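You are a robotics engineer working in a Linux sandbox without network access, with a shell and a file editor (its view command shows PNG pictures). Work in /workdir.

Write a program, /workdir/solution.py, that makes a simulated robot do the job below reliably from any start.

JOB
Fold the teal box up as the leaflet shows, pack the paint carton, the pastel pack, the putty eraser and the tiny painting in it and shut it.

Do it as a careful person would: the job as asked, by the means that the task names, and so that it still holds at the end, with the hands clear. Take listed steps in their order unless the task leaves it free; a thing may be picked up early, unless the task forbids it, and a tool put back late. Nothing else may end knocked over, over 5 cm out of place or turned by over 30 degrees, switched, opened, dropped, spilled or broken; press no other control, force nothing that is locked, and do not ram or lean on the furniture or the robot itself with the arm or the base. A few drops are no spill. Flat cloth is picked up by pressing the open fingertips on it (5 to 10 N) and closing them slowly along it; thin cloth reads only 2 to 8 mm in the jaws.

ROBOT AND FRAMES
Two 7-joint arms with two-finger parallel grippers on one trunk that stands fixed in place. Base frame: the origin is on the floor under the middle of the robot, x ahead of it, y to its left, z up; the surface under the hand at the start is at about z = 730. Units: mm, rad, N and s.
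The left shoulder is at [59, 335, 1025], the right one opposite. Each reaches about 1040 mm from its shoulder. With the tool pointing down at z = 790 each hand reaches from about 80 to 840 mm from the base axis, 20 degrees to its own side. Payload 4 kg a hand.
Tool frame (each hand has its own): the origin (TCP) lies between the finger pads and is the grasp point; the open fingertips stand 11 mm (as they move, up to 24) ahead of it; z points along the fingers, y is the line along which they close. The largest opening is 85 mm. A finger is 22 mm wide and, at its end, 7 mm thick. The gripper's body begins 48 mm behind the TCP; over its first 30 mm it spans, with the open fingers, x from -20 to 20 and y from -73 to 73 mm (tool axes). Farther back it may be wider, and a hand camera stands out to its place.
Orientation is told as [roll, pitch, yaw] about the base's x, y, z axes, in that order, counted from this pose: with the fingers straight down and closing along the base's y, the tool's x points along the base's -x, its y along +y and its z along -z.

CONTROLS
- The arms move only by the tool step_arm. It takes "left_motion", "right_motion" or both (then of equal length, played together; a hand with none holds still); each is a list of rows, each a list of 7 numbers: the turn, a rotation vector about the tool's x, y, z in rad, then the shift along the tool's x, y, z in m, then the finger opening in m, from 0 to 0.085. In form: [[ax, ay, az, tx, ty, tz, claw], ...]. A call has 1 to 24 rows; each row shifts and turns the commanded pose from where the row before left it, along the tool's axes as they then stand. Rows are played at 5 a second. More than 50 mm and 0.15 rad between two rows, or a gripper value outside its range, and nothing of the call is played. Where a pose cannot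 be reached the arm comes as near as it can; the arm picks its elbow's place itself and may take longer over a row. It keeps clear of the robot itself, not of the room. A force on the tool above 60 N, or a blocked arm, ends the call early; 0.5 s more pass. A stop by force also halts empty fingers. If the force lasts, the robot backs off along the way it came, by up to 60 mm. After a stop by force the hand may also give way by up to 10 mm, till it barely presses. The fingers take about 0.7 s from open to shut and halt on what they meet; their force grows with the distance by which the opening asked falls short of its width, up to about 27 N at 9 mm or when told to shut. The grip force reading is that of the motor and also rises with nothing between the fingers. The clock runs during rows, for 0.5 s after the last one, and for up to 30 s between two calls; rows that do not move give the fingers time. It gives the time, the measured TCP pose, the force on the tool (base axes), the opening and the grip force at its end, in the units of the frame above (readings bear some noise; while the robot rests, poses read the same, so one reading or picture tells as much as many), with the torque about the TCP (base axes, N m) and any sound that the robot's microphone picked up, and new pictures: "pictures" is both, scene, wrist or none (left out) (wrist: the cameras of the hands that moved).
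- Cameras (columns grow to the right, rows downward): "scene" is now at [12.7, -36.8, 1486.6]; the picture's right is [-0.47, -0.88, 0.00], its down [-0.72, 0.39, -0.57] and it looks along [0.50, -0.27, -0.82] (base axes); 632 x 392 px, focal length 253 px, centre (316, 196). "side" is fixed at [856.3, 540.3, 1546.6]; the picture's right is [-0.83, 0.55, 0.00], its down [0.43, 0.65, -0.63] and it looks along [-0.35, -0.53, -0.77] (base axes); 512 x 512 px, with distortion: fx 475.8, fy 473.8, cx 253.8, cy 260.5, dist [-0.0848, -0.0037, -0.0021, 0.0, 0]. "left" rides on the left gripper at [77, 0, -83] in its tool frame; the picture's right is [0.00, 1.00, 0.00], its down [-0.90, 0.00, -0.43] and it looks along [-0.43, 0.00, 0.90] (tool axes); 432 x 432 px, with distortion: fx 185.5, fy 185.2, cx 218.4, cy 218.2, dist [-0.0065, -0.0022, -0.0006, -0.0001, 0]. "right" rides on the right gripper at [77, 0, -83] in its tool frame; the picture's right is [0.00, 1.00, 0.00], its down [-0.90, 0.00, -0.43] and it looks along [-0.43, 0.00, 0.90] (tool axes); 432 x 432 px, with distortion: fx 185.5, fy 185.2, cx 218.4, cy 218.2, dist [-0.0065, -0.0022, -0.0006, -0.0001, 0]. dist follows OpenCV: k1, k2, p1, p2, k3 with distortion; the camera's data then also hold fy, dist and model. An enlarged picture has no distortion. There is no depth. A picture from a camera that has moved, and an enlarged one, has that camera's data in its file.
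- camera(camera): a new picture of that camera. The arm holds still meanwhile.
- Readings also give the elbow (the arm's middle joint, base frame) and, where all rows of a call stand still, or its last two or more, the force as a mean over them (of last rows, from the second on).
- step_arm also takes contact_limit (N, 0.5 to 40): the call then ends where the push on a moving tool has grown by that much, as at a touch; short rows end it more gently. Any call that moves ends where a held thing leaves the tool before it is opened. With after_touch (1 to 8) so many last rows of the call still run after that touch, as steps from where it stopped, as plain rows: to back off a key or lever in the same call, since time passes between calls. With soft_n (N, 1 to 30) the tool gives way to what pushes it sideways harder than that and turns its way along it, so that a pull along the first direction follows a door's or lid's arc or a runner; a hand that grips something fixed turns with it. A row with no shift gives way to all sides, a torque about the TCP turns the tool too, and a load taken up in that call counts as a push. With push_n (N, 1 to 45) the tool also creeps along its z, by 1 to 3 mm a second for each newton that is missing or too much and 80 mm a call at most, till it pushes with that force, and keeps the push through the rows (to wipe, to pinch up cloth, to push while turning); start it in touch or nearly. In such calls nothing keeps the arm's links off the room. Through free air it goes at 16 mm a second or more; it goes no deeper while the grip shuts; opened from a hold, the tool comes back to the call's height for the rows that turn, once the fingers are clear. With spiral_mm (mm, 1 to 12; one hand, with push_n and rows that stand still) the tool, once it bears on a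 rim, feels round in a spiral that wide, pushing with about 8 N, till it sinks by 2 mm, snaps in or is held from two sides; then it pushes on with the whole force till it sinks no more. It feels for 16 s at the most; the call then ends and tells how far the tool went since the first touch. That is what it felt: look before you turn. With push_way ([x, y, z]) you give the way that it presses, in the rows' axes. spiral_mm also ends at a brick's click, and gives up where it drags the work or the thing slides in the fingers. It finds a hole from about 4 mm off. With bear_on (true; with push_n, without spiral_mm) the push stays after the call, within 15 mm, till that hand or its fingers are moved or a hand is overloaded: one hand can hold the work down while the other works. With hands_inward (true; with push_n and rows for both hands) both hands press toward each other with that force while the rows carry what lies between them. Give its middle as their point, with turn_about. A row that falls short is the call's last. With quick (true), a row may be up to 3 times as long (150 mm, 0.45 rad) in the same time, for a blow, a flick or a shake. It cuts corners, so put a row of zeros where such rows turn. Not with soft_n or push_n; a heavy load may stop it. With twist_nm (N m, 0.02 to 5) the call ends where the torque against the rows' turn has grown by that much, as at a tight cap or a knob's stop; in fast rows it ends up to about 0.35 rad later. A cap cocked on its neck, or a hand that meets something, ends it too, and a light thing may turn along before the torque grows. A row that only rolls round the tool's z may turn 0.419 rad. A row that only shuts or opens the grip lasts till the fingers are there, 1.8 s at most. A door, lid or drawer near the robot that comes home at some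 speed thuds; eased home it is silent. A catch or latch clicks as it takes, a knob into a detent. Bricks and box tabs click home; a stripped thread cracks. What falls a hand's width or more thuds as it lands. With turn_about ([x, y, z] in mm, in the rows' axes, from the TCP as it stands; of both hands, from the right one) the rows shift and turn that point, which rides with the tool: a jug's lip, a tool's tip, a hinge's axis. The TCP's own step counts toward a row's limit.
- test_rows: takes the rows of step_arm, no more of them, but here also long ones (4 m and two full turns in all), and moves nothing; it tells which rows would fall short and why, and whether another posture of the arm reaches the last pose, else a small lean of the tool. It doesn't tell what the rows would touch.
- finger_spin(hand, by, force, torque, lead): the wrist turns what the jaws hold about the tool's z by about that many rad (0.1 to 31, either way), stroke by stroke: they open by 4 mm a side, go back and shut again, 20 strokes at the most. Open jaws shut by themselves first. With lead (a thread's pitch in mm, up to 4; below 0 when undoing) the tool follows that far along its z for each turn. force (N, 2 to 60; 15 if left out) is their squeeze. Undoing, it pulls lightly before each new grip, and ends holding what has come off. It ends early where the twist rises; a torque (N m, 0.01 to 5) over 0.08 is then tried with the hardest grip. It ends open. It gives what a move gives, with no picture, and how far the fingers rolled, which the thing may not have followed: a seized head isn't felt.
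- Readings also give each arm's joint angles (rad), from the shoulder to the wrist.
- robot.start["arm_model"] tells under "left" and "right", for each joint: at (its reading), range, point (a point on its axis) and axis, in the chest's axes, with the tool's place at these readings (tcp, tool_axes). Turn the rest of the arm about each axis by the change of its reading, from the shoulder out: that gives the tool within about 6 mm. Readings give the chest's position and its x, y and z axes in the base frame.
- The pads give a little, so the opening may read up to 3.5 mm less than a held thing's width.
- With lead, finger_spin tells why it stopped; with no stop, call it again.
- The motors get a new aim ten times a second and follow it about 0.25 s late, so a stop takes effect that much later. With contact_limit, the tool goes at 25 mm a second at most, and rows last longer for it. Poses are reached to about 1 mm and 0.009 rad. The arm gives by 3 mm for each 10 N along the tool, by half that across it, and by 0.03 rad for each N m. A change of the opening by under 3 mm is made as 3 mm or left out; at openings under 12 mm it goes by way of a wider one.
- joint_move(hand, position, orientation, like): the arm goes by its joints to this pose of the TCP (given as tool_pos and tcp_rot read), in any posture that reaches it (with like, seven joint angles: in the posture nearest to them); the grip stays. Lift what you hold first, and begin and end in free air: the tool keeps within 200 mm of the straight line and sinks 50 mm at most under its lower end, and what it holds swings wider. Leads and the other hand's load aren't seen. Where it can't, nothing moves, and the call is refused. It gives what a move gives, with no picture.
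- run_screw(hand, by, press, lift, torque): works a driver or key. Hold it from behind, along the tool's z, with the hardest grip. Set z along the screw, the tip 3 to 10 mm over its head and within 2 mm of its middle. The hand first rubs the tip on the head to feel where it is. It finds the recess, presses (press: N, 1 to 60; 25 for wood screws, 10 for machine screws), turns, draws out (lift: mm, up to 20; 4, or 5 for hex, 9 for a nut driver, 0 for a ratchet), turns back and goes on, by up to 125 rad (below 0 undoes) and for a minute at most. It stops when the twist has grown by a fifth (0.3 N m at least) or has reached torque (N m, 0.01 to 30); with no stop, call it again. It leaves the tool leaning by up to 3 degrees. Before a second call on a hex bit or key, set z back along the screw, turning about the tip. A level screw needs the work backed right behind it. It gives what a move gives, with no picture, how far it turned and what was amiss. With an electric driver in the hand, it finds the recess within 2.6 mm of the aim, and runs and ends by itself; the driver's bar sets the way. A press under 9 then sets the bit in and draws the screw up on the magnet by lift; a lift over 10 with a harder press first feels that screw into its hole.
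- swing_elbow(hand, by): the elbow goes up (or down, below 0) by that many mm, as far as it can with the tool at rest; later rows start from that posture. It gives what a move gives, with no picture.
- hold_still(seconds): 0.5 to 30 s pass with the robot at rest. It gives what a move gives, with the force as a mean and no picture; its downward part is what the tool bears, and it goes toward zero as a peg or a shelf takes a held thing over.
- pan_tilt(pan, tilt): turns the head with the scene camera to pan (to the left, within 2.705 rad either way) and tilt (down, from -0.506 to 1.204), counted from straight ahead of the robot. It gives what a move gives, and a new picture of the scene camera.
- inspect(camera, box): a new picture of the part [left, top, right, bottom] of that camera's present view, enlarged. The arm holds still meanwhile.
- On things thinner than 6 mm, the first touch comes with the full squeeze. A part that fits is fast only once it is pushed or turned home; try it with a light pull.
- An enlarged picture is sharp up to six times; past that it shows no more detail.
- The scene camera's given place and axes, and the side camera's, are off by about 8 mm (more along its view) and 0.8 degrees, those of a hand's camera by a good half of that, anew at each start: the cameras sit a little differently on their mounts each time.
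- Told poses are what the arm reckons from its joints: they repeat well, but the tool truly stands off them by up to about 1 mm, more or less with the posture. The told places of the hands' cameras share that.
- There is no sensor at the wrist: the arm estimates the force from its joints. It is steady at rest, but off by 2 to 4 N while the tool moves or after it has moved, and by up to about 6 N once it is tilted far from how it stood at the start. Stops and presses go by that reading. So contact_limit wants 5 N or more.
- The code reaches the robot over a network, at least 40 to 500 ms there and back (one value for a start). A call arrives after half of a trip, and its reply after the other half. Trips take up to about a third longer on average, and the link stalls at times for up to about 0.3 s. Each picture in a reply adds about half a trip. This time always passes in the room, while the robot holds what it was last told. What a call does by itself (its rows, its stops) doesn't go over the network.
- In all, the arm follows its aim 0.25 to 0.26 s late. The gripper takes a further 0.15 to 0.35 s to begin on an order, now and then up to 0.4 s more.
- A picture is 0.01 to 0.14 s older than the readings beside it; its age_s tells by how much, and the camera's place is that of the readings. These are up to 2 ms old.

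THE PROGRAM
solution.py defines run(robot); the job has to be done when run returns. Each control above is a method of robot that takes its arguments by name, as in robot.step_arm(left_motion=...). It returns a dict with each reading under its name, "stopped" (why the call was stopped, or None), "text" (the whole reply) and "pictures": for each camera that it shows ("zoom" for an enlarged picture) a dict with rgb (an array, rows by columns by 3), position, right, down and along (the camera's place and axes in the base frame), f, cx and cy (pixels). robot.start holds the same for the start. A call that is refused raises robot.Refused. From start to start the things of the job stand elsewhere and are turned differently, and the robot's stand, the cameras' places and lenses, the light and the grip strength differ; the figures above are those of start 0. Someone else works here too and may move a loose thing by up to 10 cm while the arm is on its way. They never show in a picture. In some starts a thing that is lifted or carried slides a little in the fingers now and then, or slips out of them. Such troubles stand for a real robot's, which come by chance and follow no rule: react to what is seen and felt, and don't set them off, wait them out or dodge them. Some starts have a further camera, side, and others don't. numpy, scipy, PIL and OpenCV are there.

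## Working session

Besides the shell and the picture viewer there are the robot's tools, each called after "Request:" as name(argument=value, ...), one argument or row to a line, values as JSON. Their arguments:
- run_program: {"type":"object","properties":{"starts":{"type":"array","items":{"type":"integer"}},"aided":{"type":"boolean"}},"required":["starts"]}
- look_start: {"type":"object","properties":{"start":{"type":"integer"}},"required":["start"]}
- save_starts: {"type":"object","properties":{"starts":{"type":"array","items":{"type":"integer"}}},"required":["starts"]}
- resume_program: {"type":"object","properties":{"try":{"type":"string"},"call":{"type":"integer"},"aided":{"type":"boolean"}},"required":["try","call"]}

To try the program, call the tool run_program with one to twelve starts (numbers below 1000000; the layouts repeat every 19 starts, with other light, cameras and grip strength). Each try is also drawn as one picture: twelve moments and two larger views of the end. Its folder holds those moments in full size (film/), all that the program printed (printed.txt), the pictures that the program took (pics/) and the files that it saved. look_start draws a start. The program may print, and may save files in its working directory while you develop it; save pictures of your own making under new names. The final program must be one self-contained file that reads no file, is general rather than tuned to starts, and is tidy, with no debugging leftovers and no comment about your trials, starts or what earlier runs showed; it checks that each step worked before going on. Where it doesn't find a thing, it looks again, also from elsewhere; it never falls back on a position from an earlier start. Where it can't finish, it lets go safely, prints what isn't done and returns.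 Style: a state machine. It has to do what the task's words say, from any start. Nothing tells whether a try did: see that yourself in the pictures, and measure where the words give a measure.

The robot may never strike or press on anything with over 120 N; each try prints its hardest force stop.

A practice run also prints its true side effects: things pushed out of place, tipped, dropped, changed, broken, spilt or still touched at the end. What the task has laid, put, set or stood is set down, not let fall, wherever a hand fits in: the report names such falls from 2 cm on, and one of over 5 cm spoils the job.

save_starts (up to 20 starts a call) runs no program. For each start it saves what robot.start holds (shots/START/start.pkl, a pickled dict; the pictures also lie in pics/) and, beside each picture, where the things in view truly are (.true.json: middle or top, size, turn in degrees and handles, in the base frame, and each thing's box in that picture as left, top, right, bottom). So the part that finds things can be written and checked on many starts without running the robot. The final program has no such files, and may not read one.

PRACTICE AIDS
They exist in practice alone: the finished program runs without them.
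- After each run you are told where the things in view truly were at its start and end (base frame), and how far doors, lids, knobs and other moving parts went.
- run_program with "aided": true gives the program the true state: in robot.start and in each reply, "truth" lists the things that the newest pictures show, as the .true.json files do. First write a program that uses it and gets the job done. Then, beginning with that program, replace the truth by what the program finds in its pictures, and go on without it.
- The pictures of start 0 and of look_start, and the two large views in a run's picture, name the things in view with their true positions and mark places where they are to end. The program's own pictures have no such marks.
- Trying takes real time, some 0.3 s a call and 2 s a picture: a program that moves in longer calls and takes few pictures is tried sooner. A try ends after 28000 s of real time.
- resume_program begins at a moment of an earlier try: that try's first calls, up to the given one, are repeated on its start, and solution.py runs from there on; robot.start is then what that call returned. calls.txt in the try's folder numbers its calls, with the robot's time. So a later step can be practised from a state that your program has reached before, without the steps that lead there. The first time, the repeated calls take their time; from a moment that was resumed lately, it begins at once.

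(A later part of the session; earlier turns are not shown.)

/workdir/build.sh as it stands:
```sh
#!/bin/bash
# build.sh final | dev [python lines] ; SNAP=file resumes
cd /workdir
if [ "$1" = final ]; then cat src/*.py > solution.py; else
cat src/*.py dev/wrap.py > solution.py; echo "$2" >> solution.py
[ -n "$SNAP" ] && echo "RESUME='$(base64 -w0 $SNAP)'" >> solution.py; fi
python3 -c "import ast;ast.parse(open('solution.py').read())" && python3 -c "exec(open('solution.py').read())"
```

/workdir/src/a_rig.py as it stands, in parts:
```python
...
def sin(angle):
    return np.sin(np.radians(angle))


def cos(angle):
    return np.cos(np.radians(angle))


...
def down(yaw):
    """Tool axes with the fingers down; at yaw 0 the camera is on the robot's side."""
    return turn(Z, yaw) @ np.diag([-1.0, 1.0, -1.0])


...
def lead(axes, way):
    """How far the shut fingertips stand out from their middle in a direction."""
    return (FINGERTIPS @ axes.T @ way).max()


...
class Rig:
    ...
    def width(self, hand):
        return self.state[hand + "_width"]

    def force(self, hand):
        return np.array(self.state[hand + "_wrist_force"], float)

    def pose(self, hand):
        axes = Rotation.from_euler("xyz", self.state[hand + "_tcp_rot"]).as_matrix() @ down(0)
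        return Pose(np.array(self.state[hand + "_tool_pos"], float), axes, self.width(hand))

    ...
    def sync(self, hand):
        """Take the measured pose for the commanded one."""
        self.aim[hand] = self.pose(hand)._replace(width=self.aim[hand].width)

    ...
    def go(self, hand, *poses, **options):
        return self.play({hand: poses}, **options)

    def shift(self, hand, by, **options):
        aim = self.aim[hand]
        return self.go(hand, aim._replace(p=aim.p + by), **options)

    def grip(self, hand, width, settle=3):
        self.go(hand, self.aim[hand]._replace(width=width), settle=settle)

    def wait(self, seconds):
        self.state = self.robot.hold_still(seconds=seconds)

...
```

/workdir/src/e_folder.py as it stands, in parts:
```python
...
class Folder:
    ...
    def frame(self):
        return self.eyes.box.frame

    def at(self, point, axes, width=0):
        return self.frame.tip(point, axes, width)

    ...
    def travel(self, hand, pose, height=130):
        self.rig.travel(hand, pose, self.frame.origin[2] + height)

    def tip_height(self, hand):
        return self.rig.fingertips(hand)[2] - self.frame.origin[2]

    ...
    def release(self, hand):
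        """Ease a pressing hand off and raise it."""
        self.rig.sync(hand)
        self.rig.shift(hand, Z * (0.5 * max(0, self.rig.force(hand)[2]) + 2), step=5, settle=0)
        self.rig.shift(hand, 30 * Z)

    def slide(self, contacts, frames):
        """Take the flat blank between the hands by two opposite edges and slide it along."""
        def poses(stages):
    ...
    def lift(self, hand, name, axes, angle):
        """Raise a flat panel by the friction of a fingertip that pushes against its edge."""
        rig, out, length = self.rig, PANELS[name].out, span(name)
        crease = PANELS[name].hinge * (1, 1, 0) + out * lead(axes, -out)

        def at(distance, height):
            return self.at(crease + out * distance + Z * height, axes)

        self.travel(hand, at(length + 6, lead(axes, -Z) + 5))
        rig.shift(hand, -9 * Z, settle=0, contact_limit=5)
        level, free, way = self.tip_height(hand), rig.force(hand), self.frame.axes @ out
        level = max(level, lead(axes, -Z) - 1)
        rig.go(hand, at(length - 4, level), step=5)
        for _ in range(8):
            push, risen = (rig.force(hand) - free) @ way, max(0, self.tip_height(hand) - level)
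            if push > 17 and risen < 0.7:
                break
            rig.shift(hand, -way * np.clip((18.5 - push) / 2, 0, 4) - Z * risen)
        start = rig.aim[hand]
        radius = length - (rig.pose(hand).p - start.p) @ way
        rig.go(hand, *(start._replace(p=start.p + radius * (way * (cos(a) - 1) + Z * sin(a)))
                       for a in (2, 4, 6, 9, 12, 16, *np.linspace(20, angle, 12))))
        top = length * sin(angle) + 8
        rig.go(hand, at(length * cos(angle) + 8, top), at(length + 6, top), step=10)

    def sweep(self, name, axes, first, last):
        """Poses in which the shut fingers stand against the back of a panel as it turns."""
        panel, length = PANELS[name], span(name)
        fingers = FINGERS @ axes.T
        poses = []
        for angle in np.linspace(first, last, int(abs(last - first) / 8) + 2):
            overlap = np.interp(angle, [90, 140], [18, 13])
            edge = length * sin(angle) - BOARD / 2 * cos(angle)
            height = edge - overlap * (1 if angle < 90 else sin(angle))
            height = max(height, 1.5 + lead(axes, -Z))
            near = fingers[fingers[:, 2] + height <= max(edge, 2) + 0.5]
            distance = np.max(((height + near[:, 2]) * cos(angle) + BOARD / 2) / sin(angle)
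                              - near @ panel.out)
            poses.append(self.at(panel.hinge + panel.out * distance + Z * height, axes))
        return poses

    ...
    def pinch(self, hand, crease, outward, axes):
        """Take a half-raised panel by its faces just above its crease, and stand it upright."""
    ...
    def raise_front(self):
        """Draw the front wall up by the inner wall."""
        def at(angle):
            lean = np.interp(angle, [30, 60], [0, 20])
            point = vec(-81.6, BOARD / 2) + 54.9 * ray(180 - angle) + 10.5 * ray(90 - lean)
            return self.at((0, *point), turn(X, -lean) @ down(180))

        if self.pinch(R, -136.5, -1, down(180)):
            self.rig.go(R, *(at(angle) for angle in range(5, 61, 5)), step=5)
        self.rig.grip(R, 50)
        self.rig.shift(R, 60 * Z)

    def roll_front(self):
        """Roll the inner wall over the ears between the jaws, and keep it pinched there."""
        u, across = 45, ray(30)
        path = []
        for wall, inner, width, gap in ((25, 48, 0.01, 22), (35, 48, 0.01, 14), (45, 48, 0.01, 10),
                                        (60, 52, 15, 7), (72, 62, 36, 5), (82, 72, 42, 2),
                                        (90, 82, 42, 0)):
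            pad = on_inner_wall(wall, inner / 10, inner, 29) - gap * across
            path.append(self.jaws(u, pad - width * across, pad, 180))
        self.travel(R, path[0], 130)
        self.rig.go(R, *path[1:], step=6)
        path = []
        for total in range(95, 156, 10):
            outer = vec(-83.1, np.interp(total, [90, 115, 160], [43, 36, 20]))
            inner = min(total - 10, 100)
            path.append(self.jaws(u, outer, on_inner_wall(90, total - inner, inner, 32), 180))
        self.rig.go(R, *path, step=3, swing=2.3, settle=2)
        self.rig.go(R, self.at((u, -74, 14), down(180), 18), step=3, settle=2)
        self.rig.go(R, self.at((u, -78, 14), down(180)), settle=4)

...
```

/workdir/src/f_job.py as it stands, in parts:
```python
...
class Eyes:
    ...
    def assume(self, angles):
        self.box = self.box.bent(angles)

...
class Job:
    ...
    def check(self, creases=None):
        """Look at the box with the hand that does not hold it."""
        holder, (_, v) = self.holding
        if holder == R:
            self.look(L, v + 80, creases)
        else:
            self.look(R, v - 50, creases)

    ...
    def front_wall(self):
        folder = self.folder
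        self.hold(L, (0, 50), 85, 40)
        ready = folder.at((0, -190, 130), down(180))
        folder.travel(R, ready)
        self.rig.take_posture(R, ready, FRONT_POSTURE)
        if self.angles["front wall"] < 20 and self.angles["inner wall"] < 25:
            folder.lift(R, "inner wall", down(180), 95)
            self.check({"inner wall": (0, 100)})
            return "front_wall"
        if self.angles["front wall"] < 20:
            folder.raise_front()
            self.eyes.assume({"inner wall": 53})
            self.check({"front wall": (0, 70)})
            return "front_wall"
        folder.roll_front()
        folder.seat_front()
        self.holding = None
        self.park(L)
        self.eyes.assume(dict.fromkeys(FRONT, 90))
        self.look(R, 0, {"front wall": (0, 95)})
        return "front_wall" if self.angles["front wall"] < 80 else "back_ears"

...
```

View /workdir/runs/044_start38/film.png

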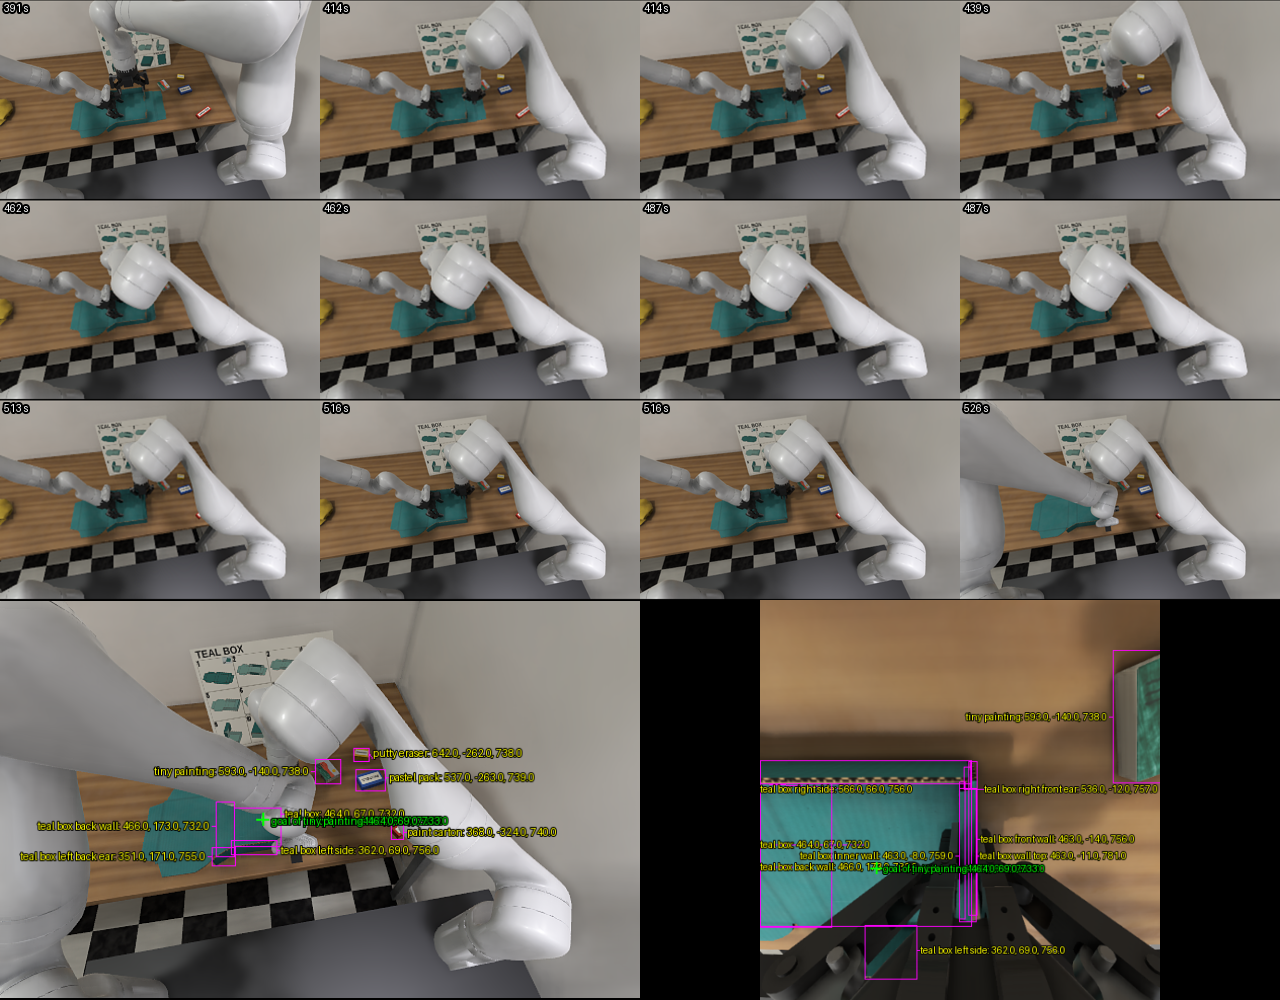

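```bash
cd /workdir; python3 - <<'E'
s=open('src/e_folder.py').read()
s=s.replace('''        self.rig.shift(hand, 30 * Z)

''','''        self.rig.shift(hand, 30 * Z)
        self.rig.sync(hand)

''')
a=s.index('        self.travel(hand, at(length + 6, lead');b=s.index('    def sweep')
s=s[:a]+'''        self.travel(hand, at(length + 5, lead(axes, -Z) + 5))
        rig.shift(hand, -9 * Z, settle=0, contact_limit=5)
        free, way = rig.force(hand), self.frame.axes @ out
        level = min(self.tip_height(hand), lead(axes, -Z)) - 2
        rig.go(hand, at(length + 5, level), at(length - 4, level), step=3)
        edge = rig.pose(hand).p
        for _ in range(6):
            push = (rig.force(hand) - free) @ way
            if push > 18 or (edge - rig.pose(hand).p) @ way > 5:
                break
            rig.shift(hand, -way * np.clip((19.5 - push) / 2, 1, 4))
        start = rig.aim[hand]
        radius = length - (rig.pose(hand).p - start.p) @ way
        rig.go(hand, *(start._replace(p=start.p + radius * (way * (cos(a) - 1) + Z * sin(a))
                                      + Z * min(a / 2, 4))
                       for a in (2, 4, 6, 9, 12, 16, *np.linspace(20, angle, 12))))
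        top = length * sin(angle) + 8
        rig.go(hand, at(length * cos(angle) + 8, top), at(length + 6, top), step=10)

'''+s[b:]
a=s.index('        if self.pinch(R, -136.5');b=s.index('    def roll_front')
s=s[:a]+'''        if self.pinch(R, -136.5, -1, down(180)):
            self.rig.go(R, *(at(angle) for angle in range(5, 66, 5)), step=5)
            self.rig.wait(5)
        held = self.rig.width(R) > 1.5
        self.rig.grip(R, 50)
        self.rig.shift(R, 60 * Z)
        return held

'''+s[b:]
s=s.replace("lean = np.interp(angle, [30, 60], [0, 20])","lean = np.interp(angle, [30, 65], [0, 24])")
open('src/e_folder.py','w').write(s)
s=open('src/f_job.py').read()
s=s.replace('''            folder.raise_front()
            self.eyes.assume({"inner wall": 53})
            self.check({"front wall": (0, 70)})
''','''            held = folder.raise_front()
            self.check({"front wall": (22, 60) if held else (0, 60), "inner wall": (0, 90)})
''')
open('src/f_job.py','w').write(s)
E
SNAP=runs/042_start38/snap_0146_front_wall.bin ./build.sh dev
```

```text
(no output)
```

Request:
resume_program(
  try="042_start38",
  call=146,
  aided=true,
)

```text
start 38: the program ran to its end; ended at 742 s after 126 calls; force stops 0; side effects: set box lid is still touched; picture: runs/045_start38/film.png
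truly, at the start (base frame, mm): teal box middle [501.0, 105.0, 731.0], turned -13.0 degrees; paint carton middle [368.0, -324.0, 740.0], turned 117.0 degrees; teal box inside top [501.0, 107.0, 733.0], turned -13.0 degrees; pastel pack middle [537.0, -263.0, 739.0], turned 101.0 degrees; putty eraser middle [642.0, -262.0, 738.0], turned -108.0 degrees; tiny painting middle [593.0, -140.0, 738.0], turned -158.0 degrees; teal box front wall middle [478.0, 2.0, 731.0], turned to -0.0 degrees (shut 90.0, open 0.0); teal box left side middle [378.0, 132.0, 731.0], turned to 0.0 degrees (shut 90.0, open 0.0); teal box wall top middle [472.0, -25.0, 731.0], turned to -0.0 degrees (shut 90.0, open 0.0); teal box left front ear middle [355.0, 28.0, 731.0], turned to -0.0 degrees (shut 90.0, open 0.0); teal box inner wall middle [466.0, -51.0, 731.0], turned to 0.0 degrees (shut 90.0, open 0.0); teal box back wall middle [524.0, 208.0, 731.0], turned to -0.0 degrees (shut 90.0, open 0.0); teal box right side middle [624.0, 78.0, 731.0], turned to 0.0 degrees (shut 90.0, open 0.0); teal box left back ear middle [401.0, 235.0, 731.0], turned to 0.0 degrees (shut 90.0, open 0.0); teal box right front ear middle [600.0, -27.0, 731.0], turned to -0.0 degrees (shut 90.0, open 0.0); teal box right back ear middle [646.0, 181.0, 731.0], turned to 0.0 degrees (shut 90.0, open 0.0)
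truly, at the end (base frame, mm): teal box middle [465.0, 76.0, 731.0], turned -2.0 degrees; paint carton middle [368.0, -324.0, 740.0], turned 117.0 degrees; teal box inside top [465.0, 78.0, 733.0], turned -2.0 degrees; pastel pack middle [537.0, -263.0, 739.0], turned 101.0 degrees; putty eraser middle [642.0, -262.0, 738.0], turned -108.0 degrees; tiny painting middle [593.0, -140.0, 738.0], turned -158.0 degrees; teal box lid middle [472.0, 282.0, 731.0], turned to 0.0 degrees (shut 90.0, open 0.0); teal box right lid wing middle [569.0, 282.0, 750.0], turned to 92.3 degrees (shut 90.0, open 0.0); teal box back wall middle [469.0, 182.0, 731.0], turned to -0.0 degrees (shut 90.0, open 0.0); teal box lid flap middle [476.0, 378.0, 732.0], turned to 0.2 degrees (shut 90.0, open 0.0); teal box right back ear middle [543.0, 153.0, 756.0], turned to 87.5 degrees (shut 90.0, open 0.0); teal box left lid wing middle [357.0, 289.0, 732.0], turned to 0.8 degrees (shut 90.0, open 0.0); teal box left back ear middle [393.0, 158.0, 756.0], turned to 88.1 degrees (shut 90.0, open 0.0); teal box right side middle [567.0, 72.0, 756.0], turned to 88.7 degrees (shut 90.0, open 0.0); teal box left side middle [363.0, 79.0, 756.0], turned to 88.7 degrees (shut 90.0, open 0.0); teal box inner wall middle [463.0, 1.0, 757.0], turned to 100.4 degrees (shut 90.0, open 0.0)
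truly, parts that move: teal box front wall turns from 90 (shut) to 0 (open) degrees: -0 at the start, -0.2 to 90.6 on the way, 89.5 at the end; teal box left side turns from 90 (shut) to 0 (open) degrees: 0 at the start, 0 to 91.2 on the way, 88.7 at the end; teal box wall top turns from 90 (shut) to 0 (open) degrees: -0 at the start, -0 to 79.4 on the way, 78.6 at the end; teal box left front ear turns from 90 (shut) to 0 (open) degrees: -0 at the start, -0 to 90 on the way, 89.6 at the end; teal box inner wall turns from 90 (shut) to 0 (open) degrees: 0 at the start, 0 to 127.5 on the way, 100.4 at the end; teal box back wall turns from 90 (shut) to 0 (open) degrees: -0 at the start, -0.3 to 0.5 on the way, -0 at the end; teal box right side turns from 90 (shut) to 0 (open) degrees: 0 at the start, 0 to 88.8 on the way, 88.7 at the end; teal box left back ear turns from 90 (shut) to 0 (open) degrees: 0 at the start, -26.9 to 151.1 on the way, 88.1 at the end
| r [   0.8 -135.4   13.1] F[1.5 1.5 1.8] w3 el-92 | 
  raise_front #169 l [-2.7 49.8  8.8] F[-1.7  0.7 39. ] w86 el476 | r [ -0.3 -99.5 123.9] F[ 2.   0.  -0.9] w50 el-16 | 
  #171 sh 0.80 mv [ 0.  -0.5] err [ 0.3 -1.5] 0.5 | FW=32 LS=88 | FW 38/32 IW 41/-0?
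== front_wall #171 t444
   roll_front #178 l [-2.9 50.3  8.7] F[-1.5  0.7 39. ] w86 el476 | r [ 45.8 -75.7  16.7] F[1.7 3.8 6.4] w13 el-53 | FW=91 WT=52 LFE=90 IW=124 RFE=90 [-0.2  1.3]
   NOTE 189 heard: click, click

   seat_front #193 l [-59.5 -77.9  80.7] F[-2.1 -1.  -0.6] w0 el89 | r [ 44.5 -77.4  79. ] F[ 2.9  1.3 -2.6] w30 el-70 | 
  #196 sh 0.80 mv [-1.9  9.9] err [ 0.8 -1. ] 0.8 | WT=79 IW=100 RS=89 | FW 86/90
== back_ears #196 t526
  #199 sh 0.63 mv [-3.1  1.1] err [-2.2  0.1] 0.3 |  |
  #204 sh 0.75 mv [ 2.3 -0.2] err [-0.3 -0.3] 0.6 |  |
  #213 sh 0.67 mv [-2.1 -0. ] err [-2.4 -0.4] 0.2 | RBE=88 | RBE 110/88
== back_ears #213 t573
  #222 sh 0.77 mv [2.1 0.4] err [-0.3 -0.1] 0.5 | LBE=88 | LBE 15/88
== back_ears #222 t604
  #231 sh 0.69 mv [-1.6 -0.2] err [-2.1 -0.4] 0.1 |  | LBE 92/88
== back_ears #231 t636
== wings #231 t636
  #237 sh 0.84 mv [ 1.3 -3.4] err [ 0.9 -0.7] 0.7 |  |
  #242 sh 0.86 mv [0.8 1.2] err [ 1.6 -1.1] 0.8 |  |
   lift (3.1,-0.1 F-2,3) (-0.9,-0.2 F3,3) (-1.8,0.0 F9,1) (-2.3,0.2 F14,-1) (-2.8,1.3 F16,-1) (-3.1,1.8 F17,-1) (-27.5,36.7 F8,9)
  #253 sh 0.84 mv [0.7 0.2] err [ 2.3 -0.9] 0.9 | RWg=33 | RWg 28/33
== wings #253 t684
  #262 sh 0.86 mv [-0.1  0.3] err [ 1.9 -0.8] 0.8 | RWg=92 | RWg 92/92
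== wings #262 t720
  #269 sh 0.81 mv [-0.4 -3.8] err [ 1.3 -0.8] 0.8 |  |
   STOP 272 stopped in row 3 (right hand): the arm was blocked; the commanded pose is now the measured one

M_FRONT if hand == R else FROM_BACK, width, force, bias)
  File "solution.py", line 900, in hold
    self.bear_down(hand, force, 0.5 * drag, 0.4)
  File "solution.py", line 887, in bear_down
    self.rig.shift(hand, by, settle=round(5 * seconds), push_n=force, push_way=way,
                   bear_on=True)
  File "solution.py", line 232, in shift
    return self.go(hand, aim._replace(p=aim.p + by), **options)
  File "solution.py", line 228, in go
    return self.play({hand: poses}, **options)
  File "solution.py", line 224, in play
    raise Jam(stopped or "a pose is out of reach")
<run_path>.Jam: stopped in row 3 (right hand): the arm was blocked; the commanded pose is now the measured one


END wings #272 t742 FW=90 LS=89 WT=79 LFE=90 IW=100 BW=-0 RS=89 LBE=88 RFE=90 RBE=88 LWg=1 FL=0 LID=0 RWg=92
```

```bash
cd /workdir && ls && wc -l src/*.py dev/*.py && cat build.sh && cat src/a_rig.py src/b_model.py
```

```text
build.sh
dev
info.py
info2.py
mont.py
pics
rect.py
runs
shots
solution.py
src
start0
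   264 src/a_rig.py
   147 src/b_model.py
   256 src/c_vision.py
   154 src/d_room.py
   296 src/e_folder.py
   347 src/f_job.py
    28 dev/e1.py
    18 dev/e10.py
    12 dev/e11.py
     4 dev/e12.py
     3 dev/e13.py
    11 dev/e14.py
    11 dev/e15.py
     3 dev/e16.py
     5 dev/e17.py
     2 dev/e18.py
    27 dev/e2.py
    19 dev/e3.py
    14 dev/e4.py
    22 dev/e5.py
    34 dev/e6.py
    11 dev/e7.py
    20 dev/e8.py
    18 dev/e9.py
    28 dev/kin.py
    95 dev/lib0.py
   146 dev/lib1.py
   338 dev/lib2.py
   338 dev/lib2_ok.py
    42 dev/vt.py
   104 dev/wrap.py
    24 dev/x1.py
    25 dev/y1.py
  2866 total
#!/bin/bash
# build.sh final | dev [python lines] ; SNAP=file resumes
cd /workdir
if [ "$1" = final ]; then cat src/*.py > solution.py; else
cat src/*.py dev/wrap.py > solution.py; echo "$2" >> solution.py
[ -n "$SNAP" ] && echo "RESUME='$(base64 -w0 $SNAP)'" >> solution.py; fi
python3 -c "import ast;ast.parse(open('solution.py').read())" && python3 -c "exec(open('solution.py').read())"
"""Fold the teal box, pack the four art things in it and shut it.

The wrist cameras find the blank, the things and the free room on the table.
The blank is slid to a place that both arms reach and folded in the leaflet's
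order: one hand holds it down while the other bends each crease well past its
angle, since card springs back. Every step is checked in a picture and done
again where it fell short.

Units are mm, degrees and newtons. The box frame has its origin on the table
under the middle of the floor, u toward the right side and v toward the lid.
"""
import re
from collections import Counter, namedtuple

import cv2
import numpy as np
from scipy import ndimage, optimize
from scipy.spatial.transform import Rotation

L, R = "left", "right"
X, Y, Z = np.eye(3)
Pose = namedtuple("Pose", "p axes width")


class GiveUp(Exception):
    """The job cannot be carried on."""


class Jam(Exception):
    """A move was stopped by force or fell short."""


class Slip(Exception):
    """A carried thing left the fingers."""


# ---------------------------------------------------------------- geometry

def vec(*values):
    return np.array(values, float)


def sin(angle):
    return np.sin(np.radians(angle))


def cos(angle):
    return np.cos(np.radians(angle))


def wrap(angle, period=360):
    return (angle + period / 2) % period - period / 2


def turn(axis, angle):
    return Rotation.from_rotvec(axis / np.linalg.norm(axis) * np.radians(angle)).as_matrix()


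def down(yaw):
    """Tool axes with the fingers down; at yaw 0 the camera is on the robot's side."""
    return turn(Z, yaw) @ np.diag([-1.0, 1.0, -1.0])


def tip_length(width):
    """How far the fingertips stand ahead of the TCP at this opening."""
    return 24 - 57.15 * (0.9957 - np.sqrt(1 - (width / 114.3 - 0.0924) ** 2))


FINGERS = np.array([(x, y * (7 if z > -7 else 12), z)
                    for x in (-11, 11) for y in (-1, 1) for z in np.arange(-40, 0.1, 0.5)])
FINGERTIPS = FINGERS[FINGERS[:, 2] == 0]
HAND_OUTLINE = np.array([(-52, -45, 0), (-52, 45, 0), (-20, -70, 0), (-20, 70, 0), (20, -70, 0),
                         (20, 70, 0), (95, -30, 0), (95, 30, 0)])


def lead(axes, way):
    """How far the shut fingertips stand out from their middle in a direction."""
    return (FINGERTIPS @ axes.T @ way).max()


class Frame:
    """A frame that lies flat on the table."""

    def __init__(self, x, y, yaw, z):
        self.origin = vec(x, y, z)
        self.yaw = yaw
        self.axes = turn(Z, yaw)

    def to_base(self, points):
        return self.origin + np.asarray(points, float) @ self.axes.T

    def from_base(self, points):
        return (np.asarray(points, float) - self.origin) @ self.axes

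    def moved(self, dx=0, dy=0, dyaw=0):
        x, y, z = self.origin
        return Frame(x + dx, y + dy, self.yaw + dyaw, z)

    def tip(self, point, axes, width=0):
        """The pose that puts the middle of the fingertips at a point of this frame."""
        axes = self.axes @ axes
        return Pose(self.to_base(point) - axes[:, 2] * tip_length(width), axes, width)


# ---------------------------------------------------------------- the arms

SHOULDER = {L: vec(60, 335, 1025), R: vec(60, -335, 1025)}
YAW_RANGE = {L: (-70, 250), R: (20, 340)}
WRIST_LENGTH = 310
WRIST_RANGE = (258, 722)


def reach_margin(hand, pose):
    """By how much the wrist lies within the shell that it can reach."""
    wrist = pose.p - WRIST_LENGTH * pose.axes[:, 2]
    distance = np.linalg.norm(wrist - SHOULDER[hand])
    return min(distance - WRIST_RANGE[0], WRIST_RANGE[1] - distance)


def leaned(hand, pose, axis=None, limit=25):
    """The pose, leaned about its fingertips as little as brings it within reach.

    Without an axis it leans toward the shoulder or away from it.
    """
    length = tip_length(pose.width)
    tip = pose.p + length * pose.axes[:, 2]
    axis = np.cross(Z, tip - SHOULDER[hand]) if axis is None else axis
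    best = pose
    for lean in sorted(range(-limit, limit + 1), key=abs):
        axes = turn(axis, lean) @ pose.axes
        option = Pose(tip - length * axes[:, 2], axes, pose.width)
        if reach_margin(hand, option) > reach_margin(hand, best):
            best = option
        if reach_margin(hand, best) >= 0:
            break
    return best


def hand_yaw(hand, axes):
    """The tool's yaw, counted within the range of that hand's last joint."""
    middle = np.mean(YAW_RANGE[hand])
    return middle + wrap(np.degrees(np.arctan2(-axes[1, 0], -axes[0, 0])) - middle)


class Rig:
    """Both arms, driven by absolute poses."""

    def __init__(self, robot):
        self.robot = robot
        self.state = robot.start
        self.aim = {}
        self.carrying = False
        for hand in (L, R):
            self.aim[hand] = self.pose(hand)._replace(width=min(85, self.width(hand)))

    def width(self, hand):
        return self.state[hand + "_width"]

    def force(self, hand):
        return np.array(self.state[hand + "_wrist_force"], float)

    def pose(self, hand):
        axes = Rotation.from_euler("xyz", self.state[hand + "_tcp_rot"]).as_matrix() @ down(0)
        return Pose(np.array(self.state[hand + "_tool_pos"], float), axes, self.width(hand))

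    def fingertips(self, hand):
        pose = self.pose(hand)
        return pose.p + pose.axes[:, 2] * tip_length(pose.width)

    def sync(self, hand):
        """Take the measured pose for the commanded one."""
        self.aim[hand] = self.pose(hand)._replace(width=self.aim[hand].width)

    def subdivide(self, paths, step, swing):
        """Cut the paths of the hands into steps short enough for a row each."""
        last = {hand: self.aim[hand] for hand in paths}
        steps = []
        for goals in zip(*paths.values()):
            goals = dict(zip(paths, goals))
            spin = {h: Rotation.from_matrix(last[h].axes.T @ goals[h].axes).as_rotvec()
                    for h in paths}
            need = max(max(np.linalg.norm(goals[h].p - last[h].p) / step,
                           np.degrees(np.linalg.norm(spin[h])) / swing) for h in paths)
            count = max(1, int(np.ceil(need - 1e-6)))
            for part in np.arange(1, count + 1) / count:
                steps.append({h: Pose(last[h].p + part * (goals[h].p - last[h].p),
                                      last[h].axes @ Rotation.from_rotvec(part * spin[h]).as_matrix(),
                                      goals[h].width) for h in paths})
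            last = goals
        return steps

    def rows(self, hand, poses):
        rows, last = [], self.aim[hand]
        for pose in poses:
            spin = Rotation.from_matrix(last.axes.T @ pose.axes).as_rotvec()
            shift = last.axes.T @ (pose.p - last.p) / 1000
            rows.append([float(x) for x in (*spin, *shift, np.clip(pose.width, 0, 85) / 1000)])
            last = pose
        return rows

    def play(self, paths, step=40, swing=7.5, settle=1, **options):
        """Move the hands through their poses together. True if a touch ended the move."""
        steps = self.subdivide(paths, step, swing)
        steps += steps[-1:] * settle
        while steps:
            batch, steps = steps[:24], steps[24:]
            motions = {h + "_motion": self.rows(h, [s[h] for s in batch]) for h in paths}
            self.state = self.robot.step_arm(**motions, **options)
            self.aim.update(batch[-1])
            stopped = self.state["stopped"] or ""
            short = "out of reach" in self.state["text"]
            if stopped or short or "push_n" in options:
                for hand in paths:
                    self.sync(hand)
            if "as much as was asked" in stopped:
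                return True
            if "left the tool" in stopped:
                if self.carrying:
                    raise Slip()
                row = re.search(r"row (\d+)", stopped)
                rest = batch[int(row.group(1)) - 1 if row else -1:] + steps
                steps = self.subdivide({h: [s[h] for s in rest] for h in paths}, step, swing)
            elif stopped or short:
                raise Jam(stopped or "a pose is out of reach")
        return False

    def go(self, hand, *poses, **options):
        return self.play({hand: poses}, **options)

    def shift(self, hand, by, **options):
        aim = self.aim[hand]
        return self.go(hand, aim._replace(p=aim.p + by), **options)

    def grip(self, hand, width, settle=3):
        self.go(hand, self.aim[hand]._replace(width=width), settle=settle)

    def wait(self, seconds):
        self.state = self.robot.hold_still(seconds=seconds)

    def travel(self, hand, goal, height):
        """Go up to a height, across while turning the way the wrist can, and down."""
        self.sync(hand)
        start = self.aim[hand]
        above = [vec(*pose.p[:2], max(pose.p[2], height)) for pose in (start, goal)]
        yaws = [hand_yaw(hand, pose.axes) for pose in (start, goal)]
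        path = [start._replace(p=above[0])]
        if abs(yaws[1] - yaws[0]) > 120:
            path.append(Pose(np.mean(above, axis=0), down(np.mean(yaws)), goal.width))
        path.append(goal._replace(p=above[1]))
        self.go(hand, *(leaned(hand, pose) for pose in path), goal)

    def take_posture(self, hand, pose, joints):
        """Go to a pose in free air, in the posture nearest to these joint angles."""
        angles = Rotation.from_matrix(pose.axes @ down(0).T).as_euler("xyz")
        self.state = self.robot.joint_move(hand=hand, position=pose.p.tolist(),
                                           orientation=angles.tolist(), like=list(joints))
        self.sync(hand)

    def picture(self, hand, window=None):
        """A picture of a hand's camera, or of a part of its view."""
        if window is None:
            return self.robot.camera(camera=hand)["pictures"][hand]
        return self.robot.inspect(camera=hand, box=[int(x) for x in window])["pictures"]["zoom"]


# ---------------------------------------------------------------- the box

BOARD = 3.0
Panel = namedtuple("Panel", "parent hinge out outline")
Edges = namedtuple("Edges", "points along outward owner")


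def symmetric(*half):
    return [*half, *((-u, v) for u, v in reversed(half))]


def cut_panels():
    """Each panel's parent, a point of its crease, its way outward and its flat outline."""
    panels = {
        "floor": (None, (0, 0), (0, 1), symmetric((101.5, -81.6), (101.5, 81.5))),
        "front wall": ("floor", (0, -81.6), (0, -1), symmetric((103, -129.7), (103, -81.6))),
        "wall top": ("front wall", (0, -129.7), (0, -1),
                     symmetric((98.7, -136.5), (98.7, -129.7))),
        "inner wall": ("wall top", (0, -136.5), (0, -1),
                       symmetric((96.1, -182.3), (98.7, -136.5))),
        "back wall": ("floor", (0, 81.5), (0, 1), symmetric((103, 81.5), (103, 129.7))),
        "lid": ("back wall", (0, 129.7), (0, 1), symmetric((97.5, 129.7), (97.5, 282.1))),
        "flap": ("lid", (0, 282.1), (0, 1), symmetric((93.4, 282.1), (80.5, 322.3))),
    }
    for side, s in (("left", -1), ("right", 1)):
        parts = {
            "side": ("floor", (101.5, 0), (1, 0),
                     [(101.5, -78.2), (149.5, -78.2), (149.5, 78.2), (101.5, 78.2)]),
            "front ear": (side + " side", (126, -78.2), (0, -1),
                          [(104.5, -138.3), (137.7, -138.3), (147.7, -118.3), (147.7, -78.2),
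                           (104.5, -78.2)]),
            "back ear": (side + " side", (126, 78.2), (0, 1),
                         [(104.5, 78.2), (147.7, 78.2), (147.7, 113.3), (137.7, 133.3),
                          (104.5, 133.3)]),
            "wing": ("lid", (97.2, 205), (1, 0),
                     [(97.2, 135), (107, 138.5), (117, 147.2), (125.3, 157.3), (136.9, 180),
                      (136.9, 260.3), (97.2, 276.8)]),
            "tab": ("inner wall", (57, -182.3), (0, -1),
                    [(41, -185.3), (73, -185.3), (74, -182.3), (40, -182.3)]),
        }
        for part, (parent, hinge, out, outline) in parts.items():
            panels[side + " " + part] = (parent, (s * hinge[0], hinge[1]), (s * out[0], out[1]),
                                         [(s * u, v) for u, v in outline[::s]])
    return {name: Panel(parent, vec(*hinge, BOARD / 2), vec(*out, 0), np.array(outline, float))
            for name, (parent, hinge, out, outline) in panels.items()}


PANELS = cut_panels()


def span(name):
    """How far a panel reaches out from its crease."""
    panel = PANELS[name]
    return ((panel.outline - panel.hinge[:2]) @ panel.out[:2]).max()


def family(names):
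    """The numbers of these panels and of all that hang on them."""
    names = set(names)
    for name, panel in PANELS.items():
        if panel.parent in names:
            names.add(name)
    return [number for number, name in enumerate(PANELS) if name in names]


def inside(outline, points):
    """Which points lie within a convex outline that runs counterclockwise."""
    side = np.roll(outline, -1, axis=0) - outline
    to = points[:, None, :2] - outline
    return (side[:, 0] * to[..., 1] - side[:, 1] * to[..., 0] >= 0).all(axis=1)


def on_blank(points):
    return np.any([inside(panel.outline, points) for panel in PANELS.values()], axis=0)


def panel_edges(spacing=5):
    """Points along the edges of the flat panels, in the middle of the board."""
    rows = []
    for index, panel in enumerate(PANELS.values()):
        for a, b in zip(panel.outline, np.roll(panel.outline, -1, axis=0)):
            length = np.linalg.norm(b - a)
            du, dv = (b - a) / length
            count = int(length / spacing)
            for part in (np.arange(count) + 0.5) / max(count, 1):
                rows.append([*(a + part * (b - a)), BOARD / 2, du, dv, 0, dv, -du, 0, index])
    rows = np.array(rows)
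    return Edges(rows[:, :3], rows[:, 3:6], rows[:, 6:9], rows[:, 9].astype(int))


EDGES = panel_edges()
CUT = ~on_blank(EDGES.points + 0.5 * EDGES.outward)
GRID = np.stack(np.meshgrid(np.arange(-168, 170, 16), np.arange(-200, 345, 16), BOARD / 2),
                axis=-1).reshape(-1, 3)


class Box:
    """Where the box lies and how far each crease is bent."""

    def __init__(self, frame, angles=None):
        self.frame = frame
        self.angles = {**dict.fromkeys(PANELS, 0.0), **(angles or {})}
        self.placing = {None: (frame.axes, frame.origin)}
        for name, panel in PANELS.items():
            axes, origin = self.placing[panel.parent]
            bend = turn(np.cross(panel.out, Z), self.angles[name])
            self.placing[name] = (axes @ bend, origin + axes @ (panel.hinge - bend @ panel.hinge))

    def bent(self, angles):
        return Box(self.frame, {**self.angles, **angles})

    def placed(self, frame):
        return Box(frame, self.angles)

    def to_base(self, name, points):
        axes, origin = self.placing[name]
        return origin + np.asarray(points, float) @ axes.T

    def face_edges(self, eye):
        """The edges in the base frame, on the face of each panel that the eye sees."""
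        axes, origin = (np.array(x)[EDGES.owner] for x in zip(*map(self.placing.get, PANELS)))
        points, along, outward = (np.einsum("nij,nj->ni", axes, x) for x in EDGES[:3])
        points += origin
        normal = axes[:, :, 2]
        facing = np.sign(np.sum(normal * (eye - points), axis=1, keepdims=True))
        return Edges(points + normal * facing * BOARD / 2, along, outward, EDGES.owner)

    def crossings(self, eye, points):
        """For each panel, where the rays from the eye through the points meet it.

        The result is a share of the way to the point, or infinite for a miss.
        """
        shares = []
        for name, panel in PANELS.items():
            axes, origin = self.placing[name]
            start, ray = (eye - origin) @ axes, (points - eye) @ axes
            share = (BOARD / 2 - start[2]) / np.where(np.abs(ray[:, 2]) < 1e-9, 1e-9, ray[:, 2])
            hit = inside(panel.outline, start + share[:, None] * ray) & (share > 0)
            shares.append(np.where(hit, share, np.inf))
        return np.array(shares)

    def surface(self):
        """Points spread over all the panels, in the base frame."""
        return np.vstack([self.to_base(name, GRID[inside(panel.outline, GRID)])
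                          for name, panel in PANELS.items()])
```

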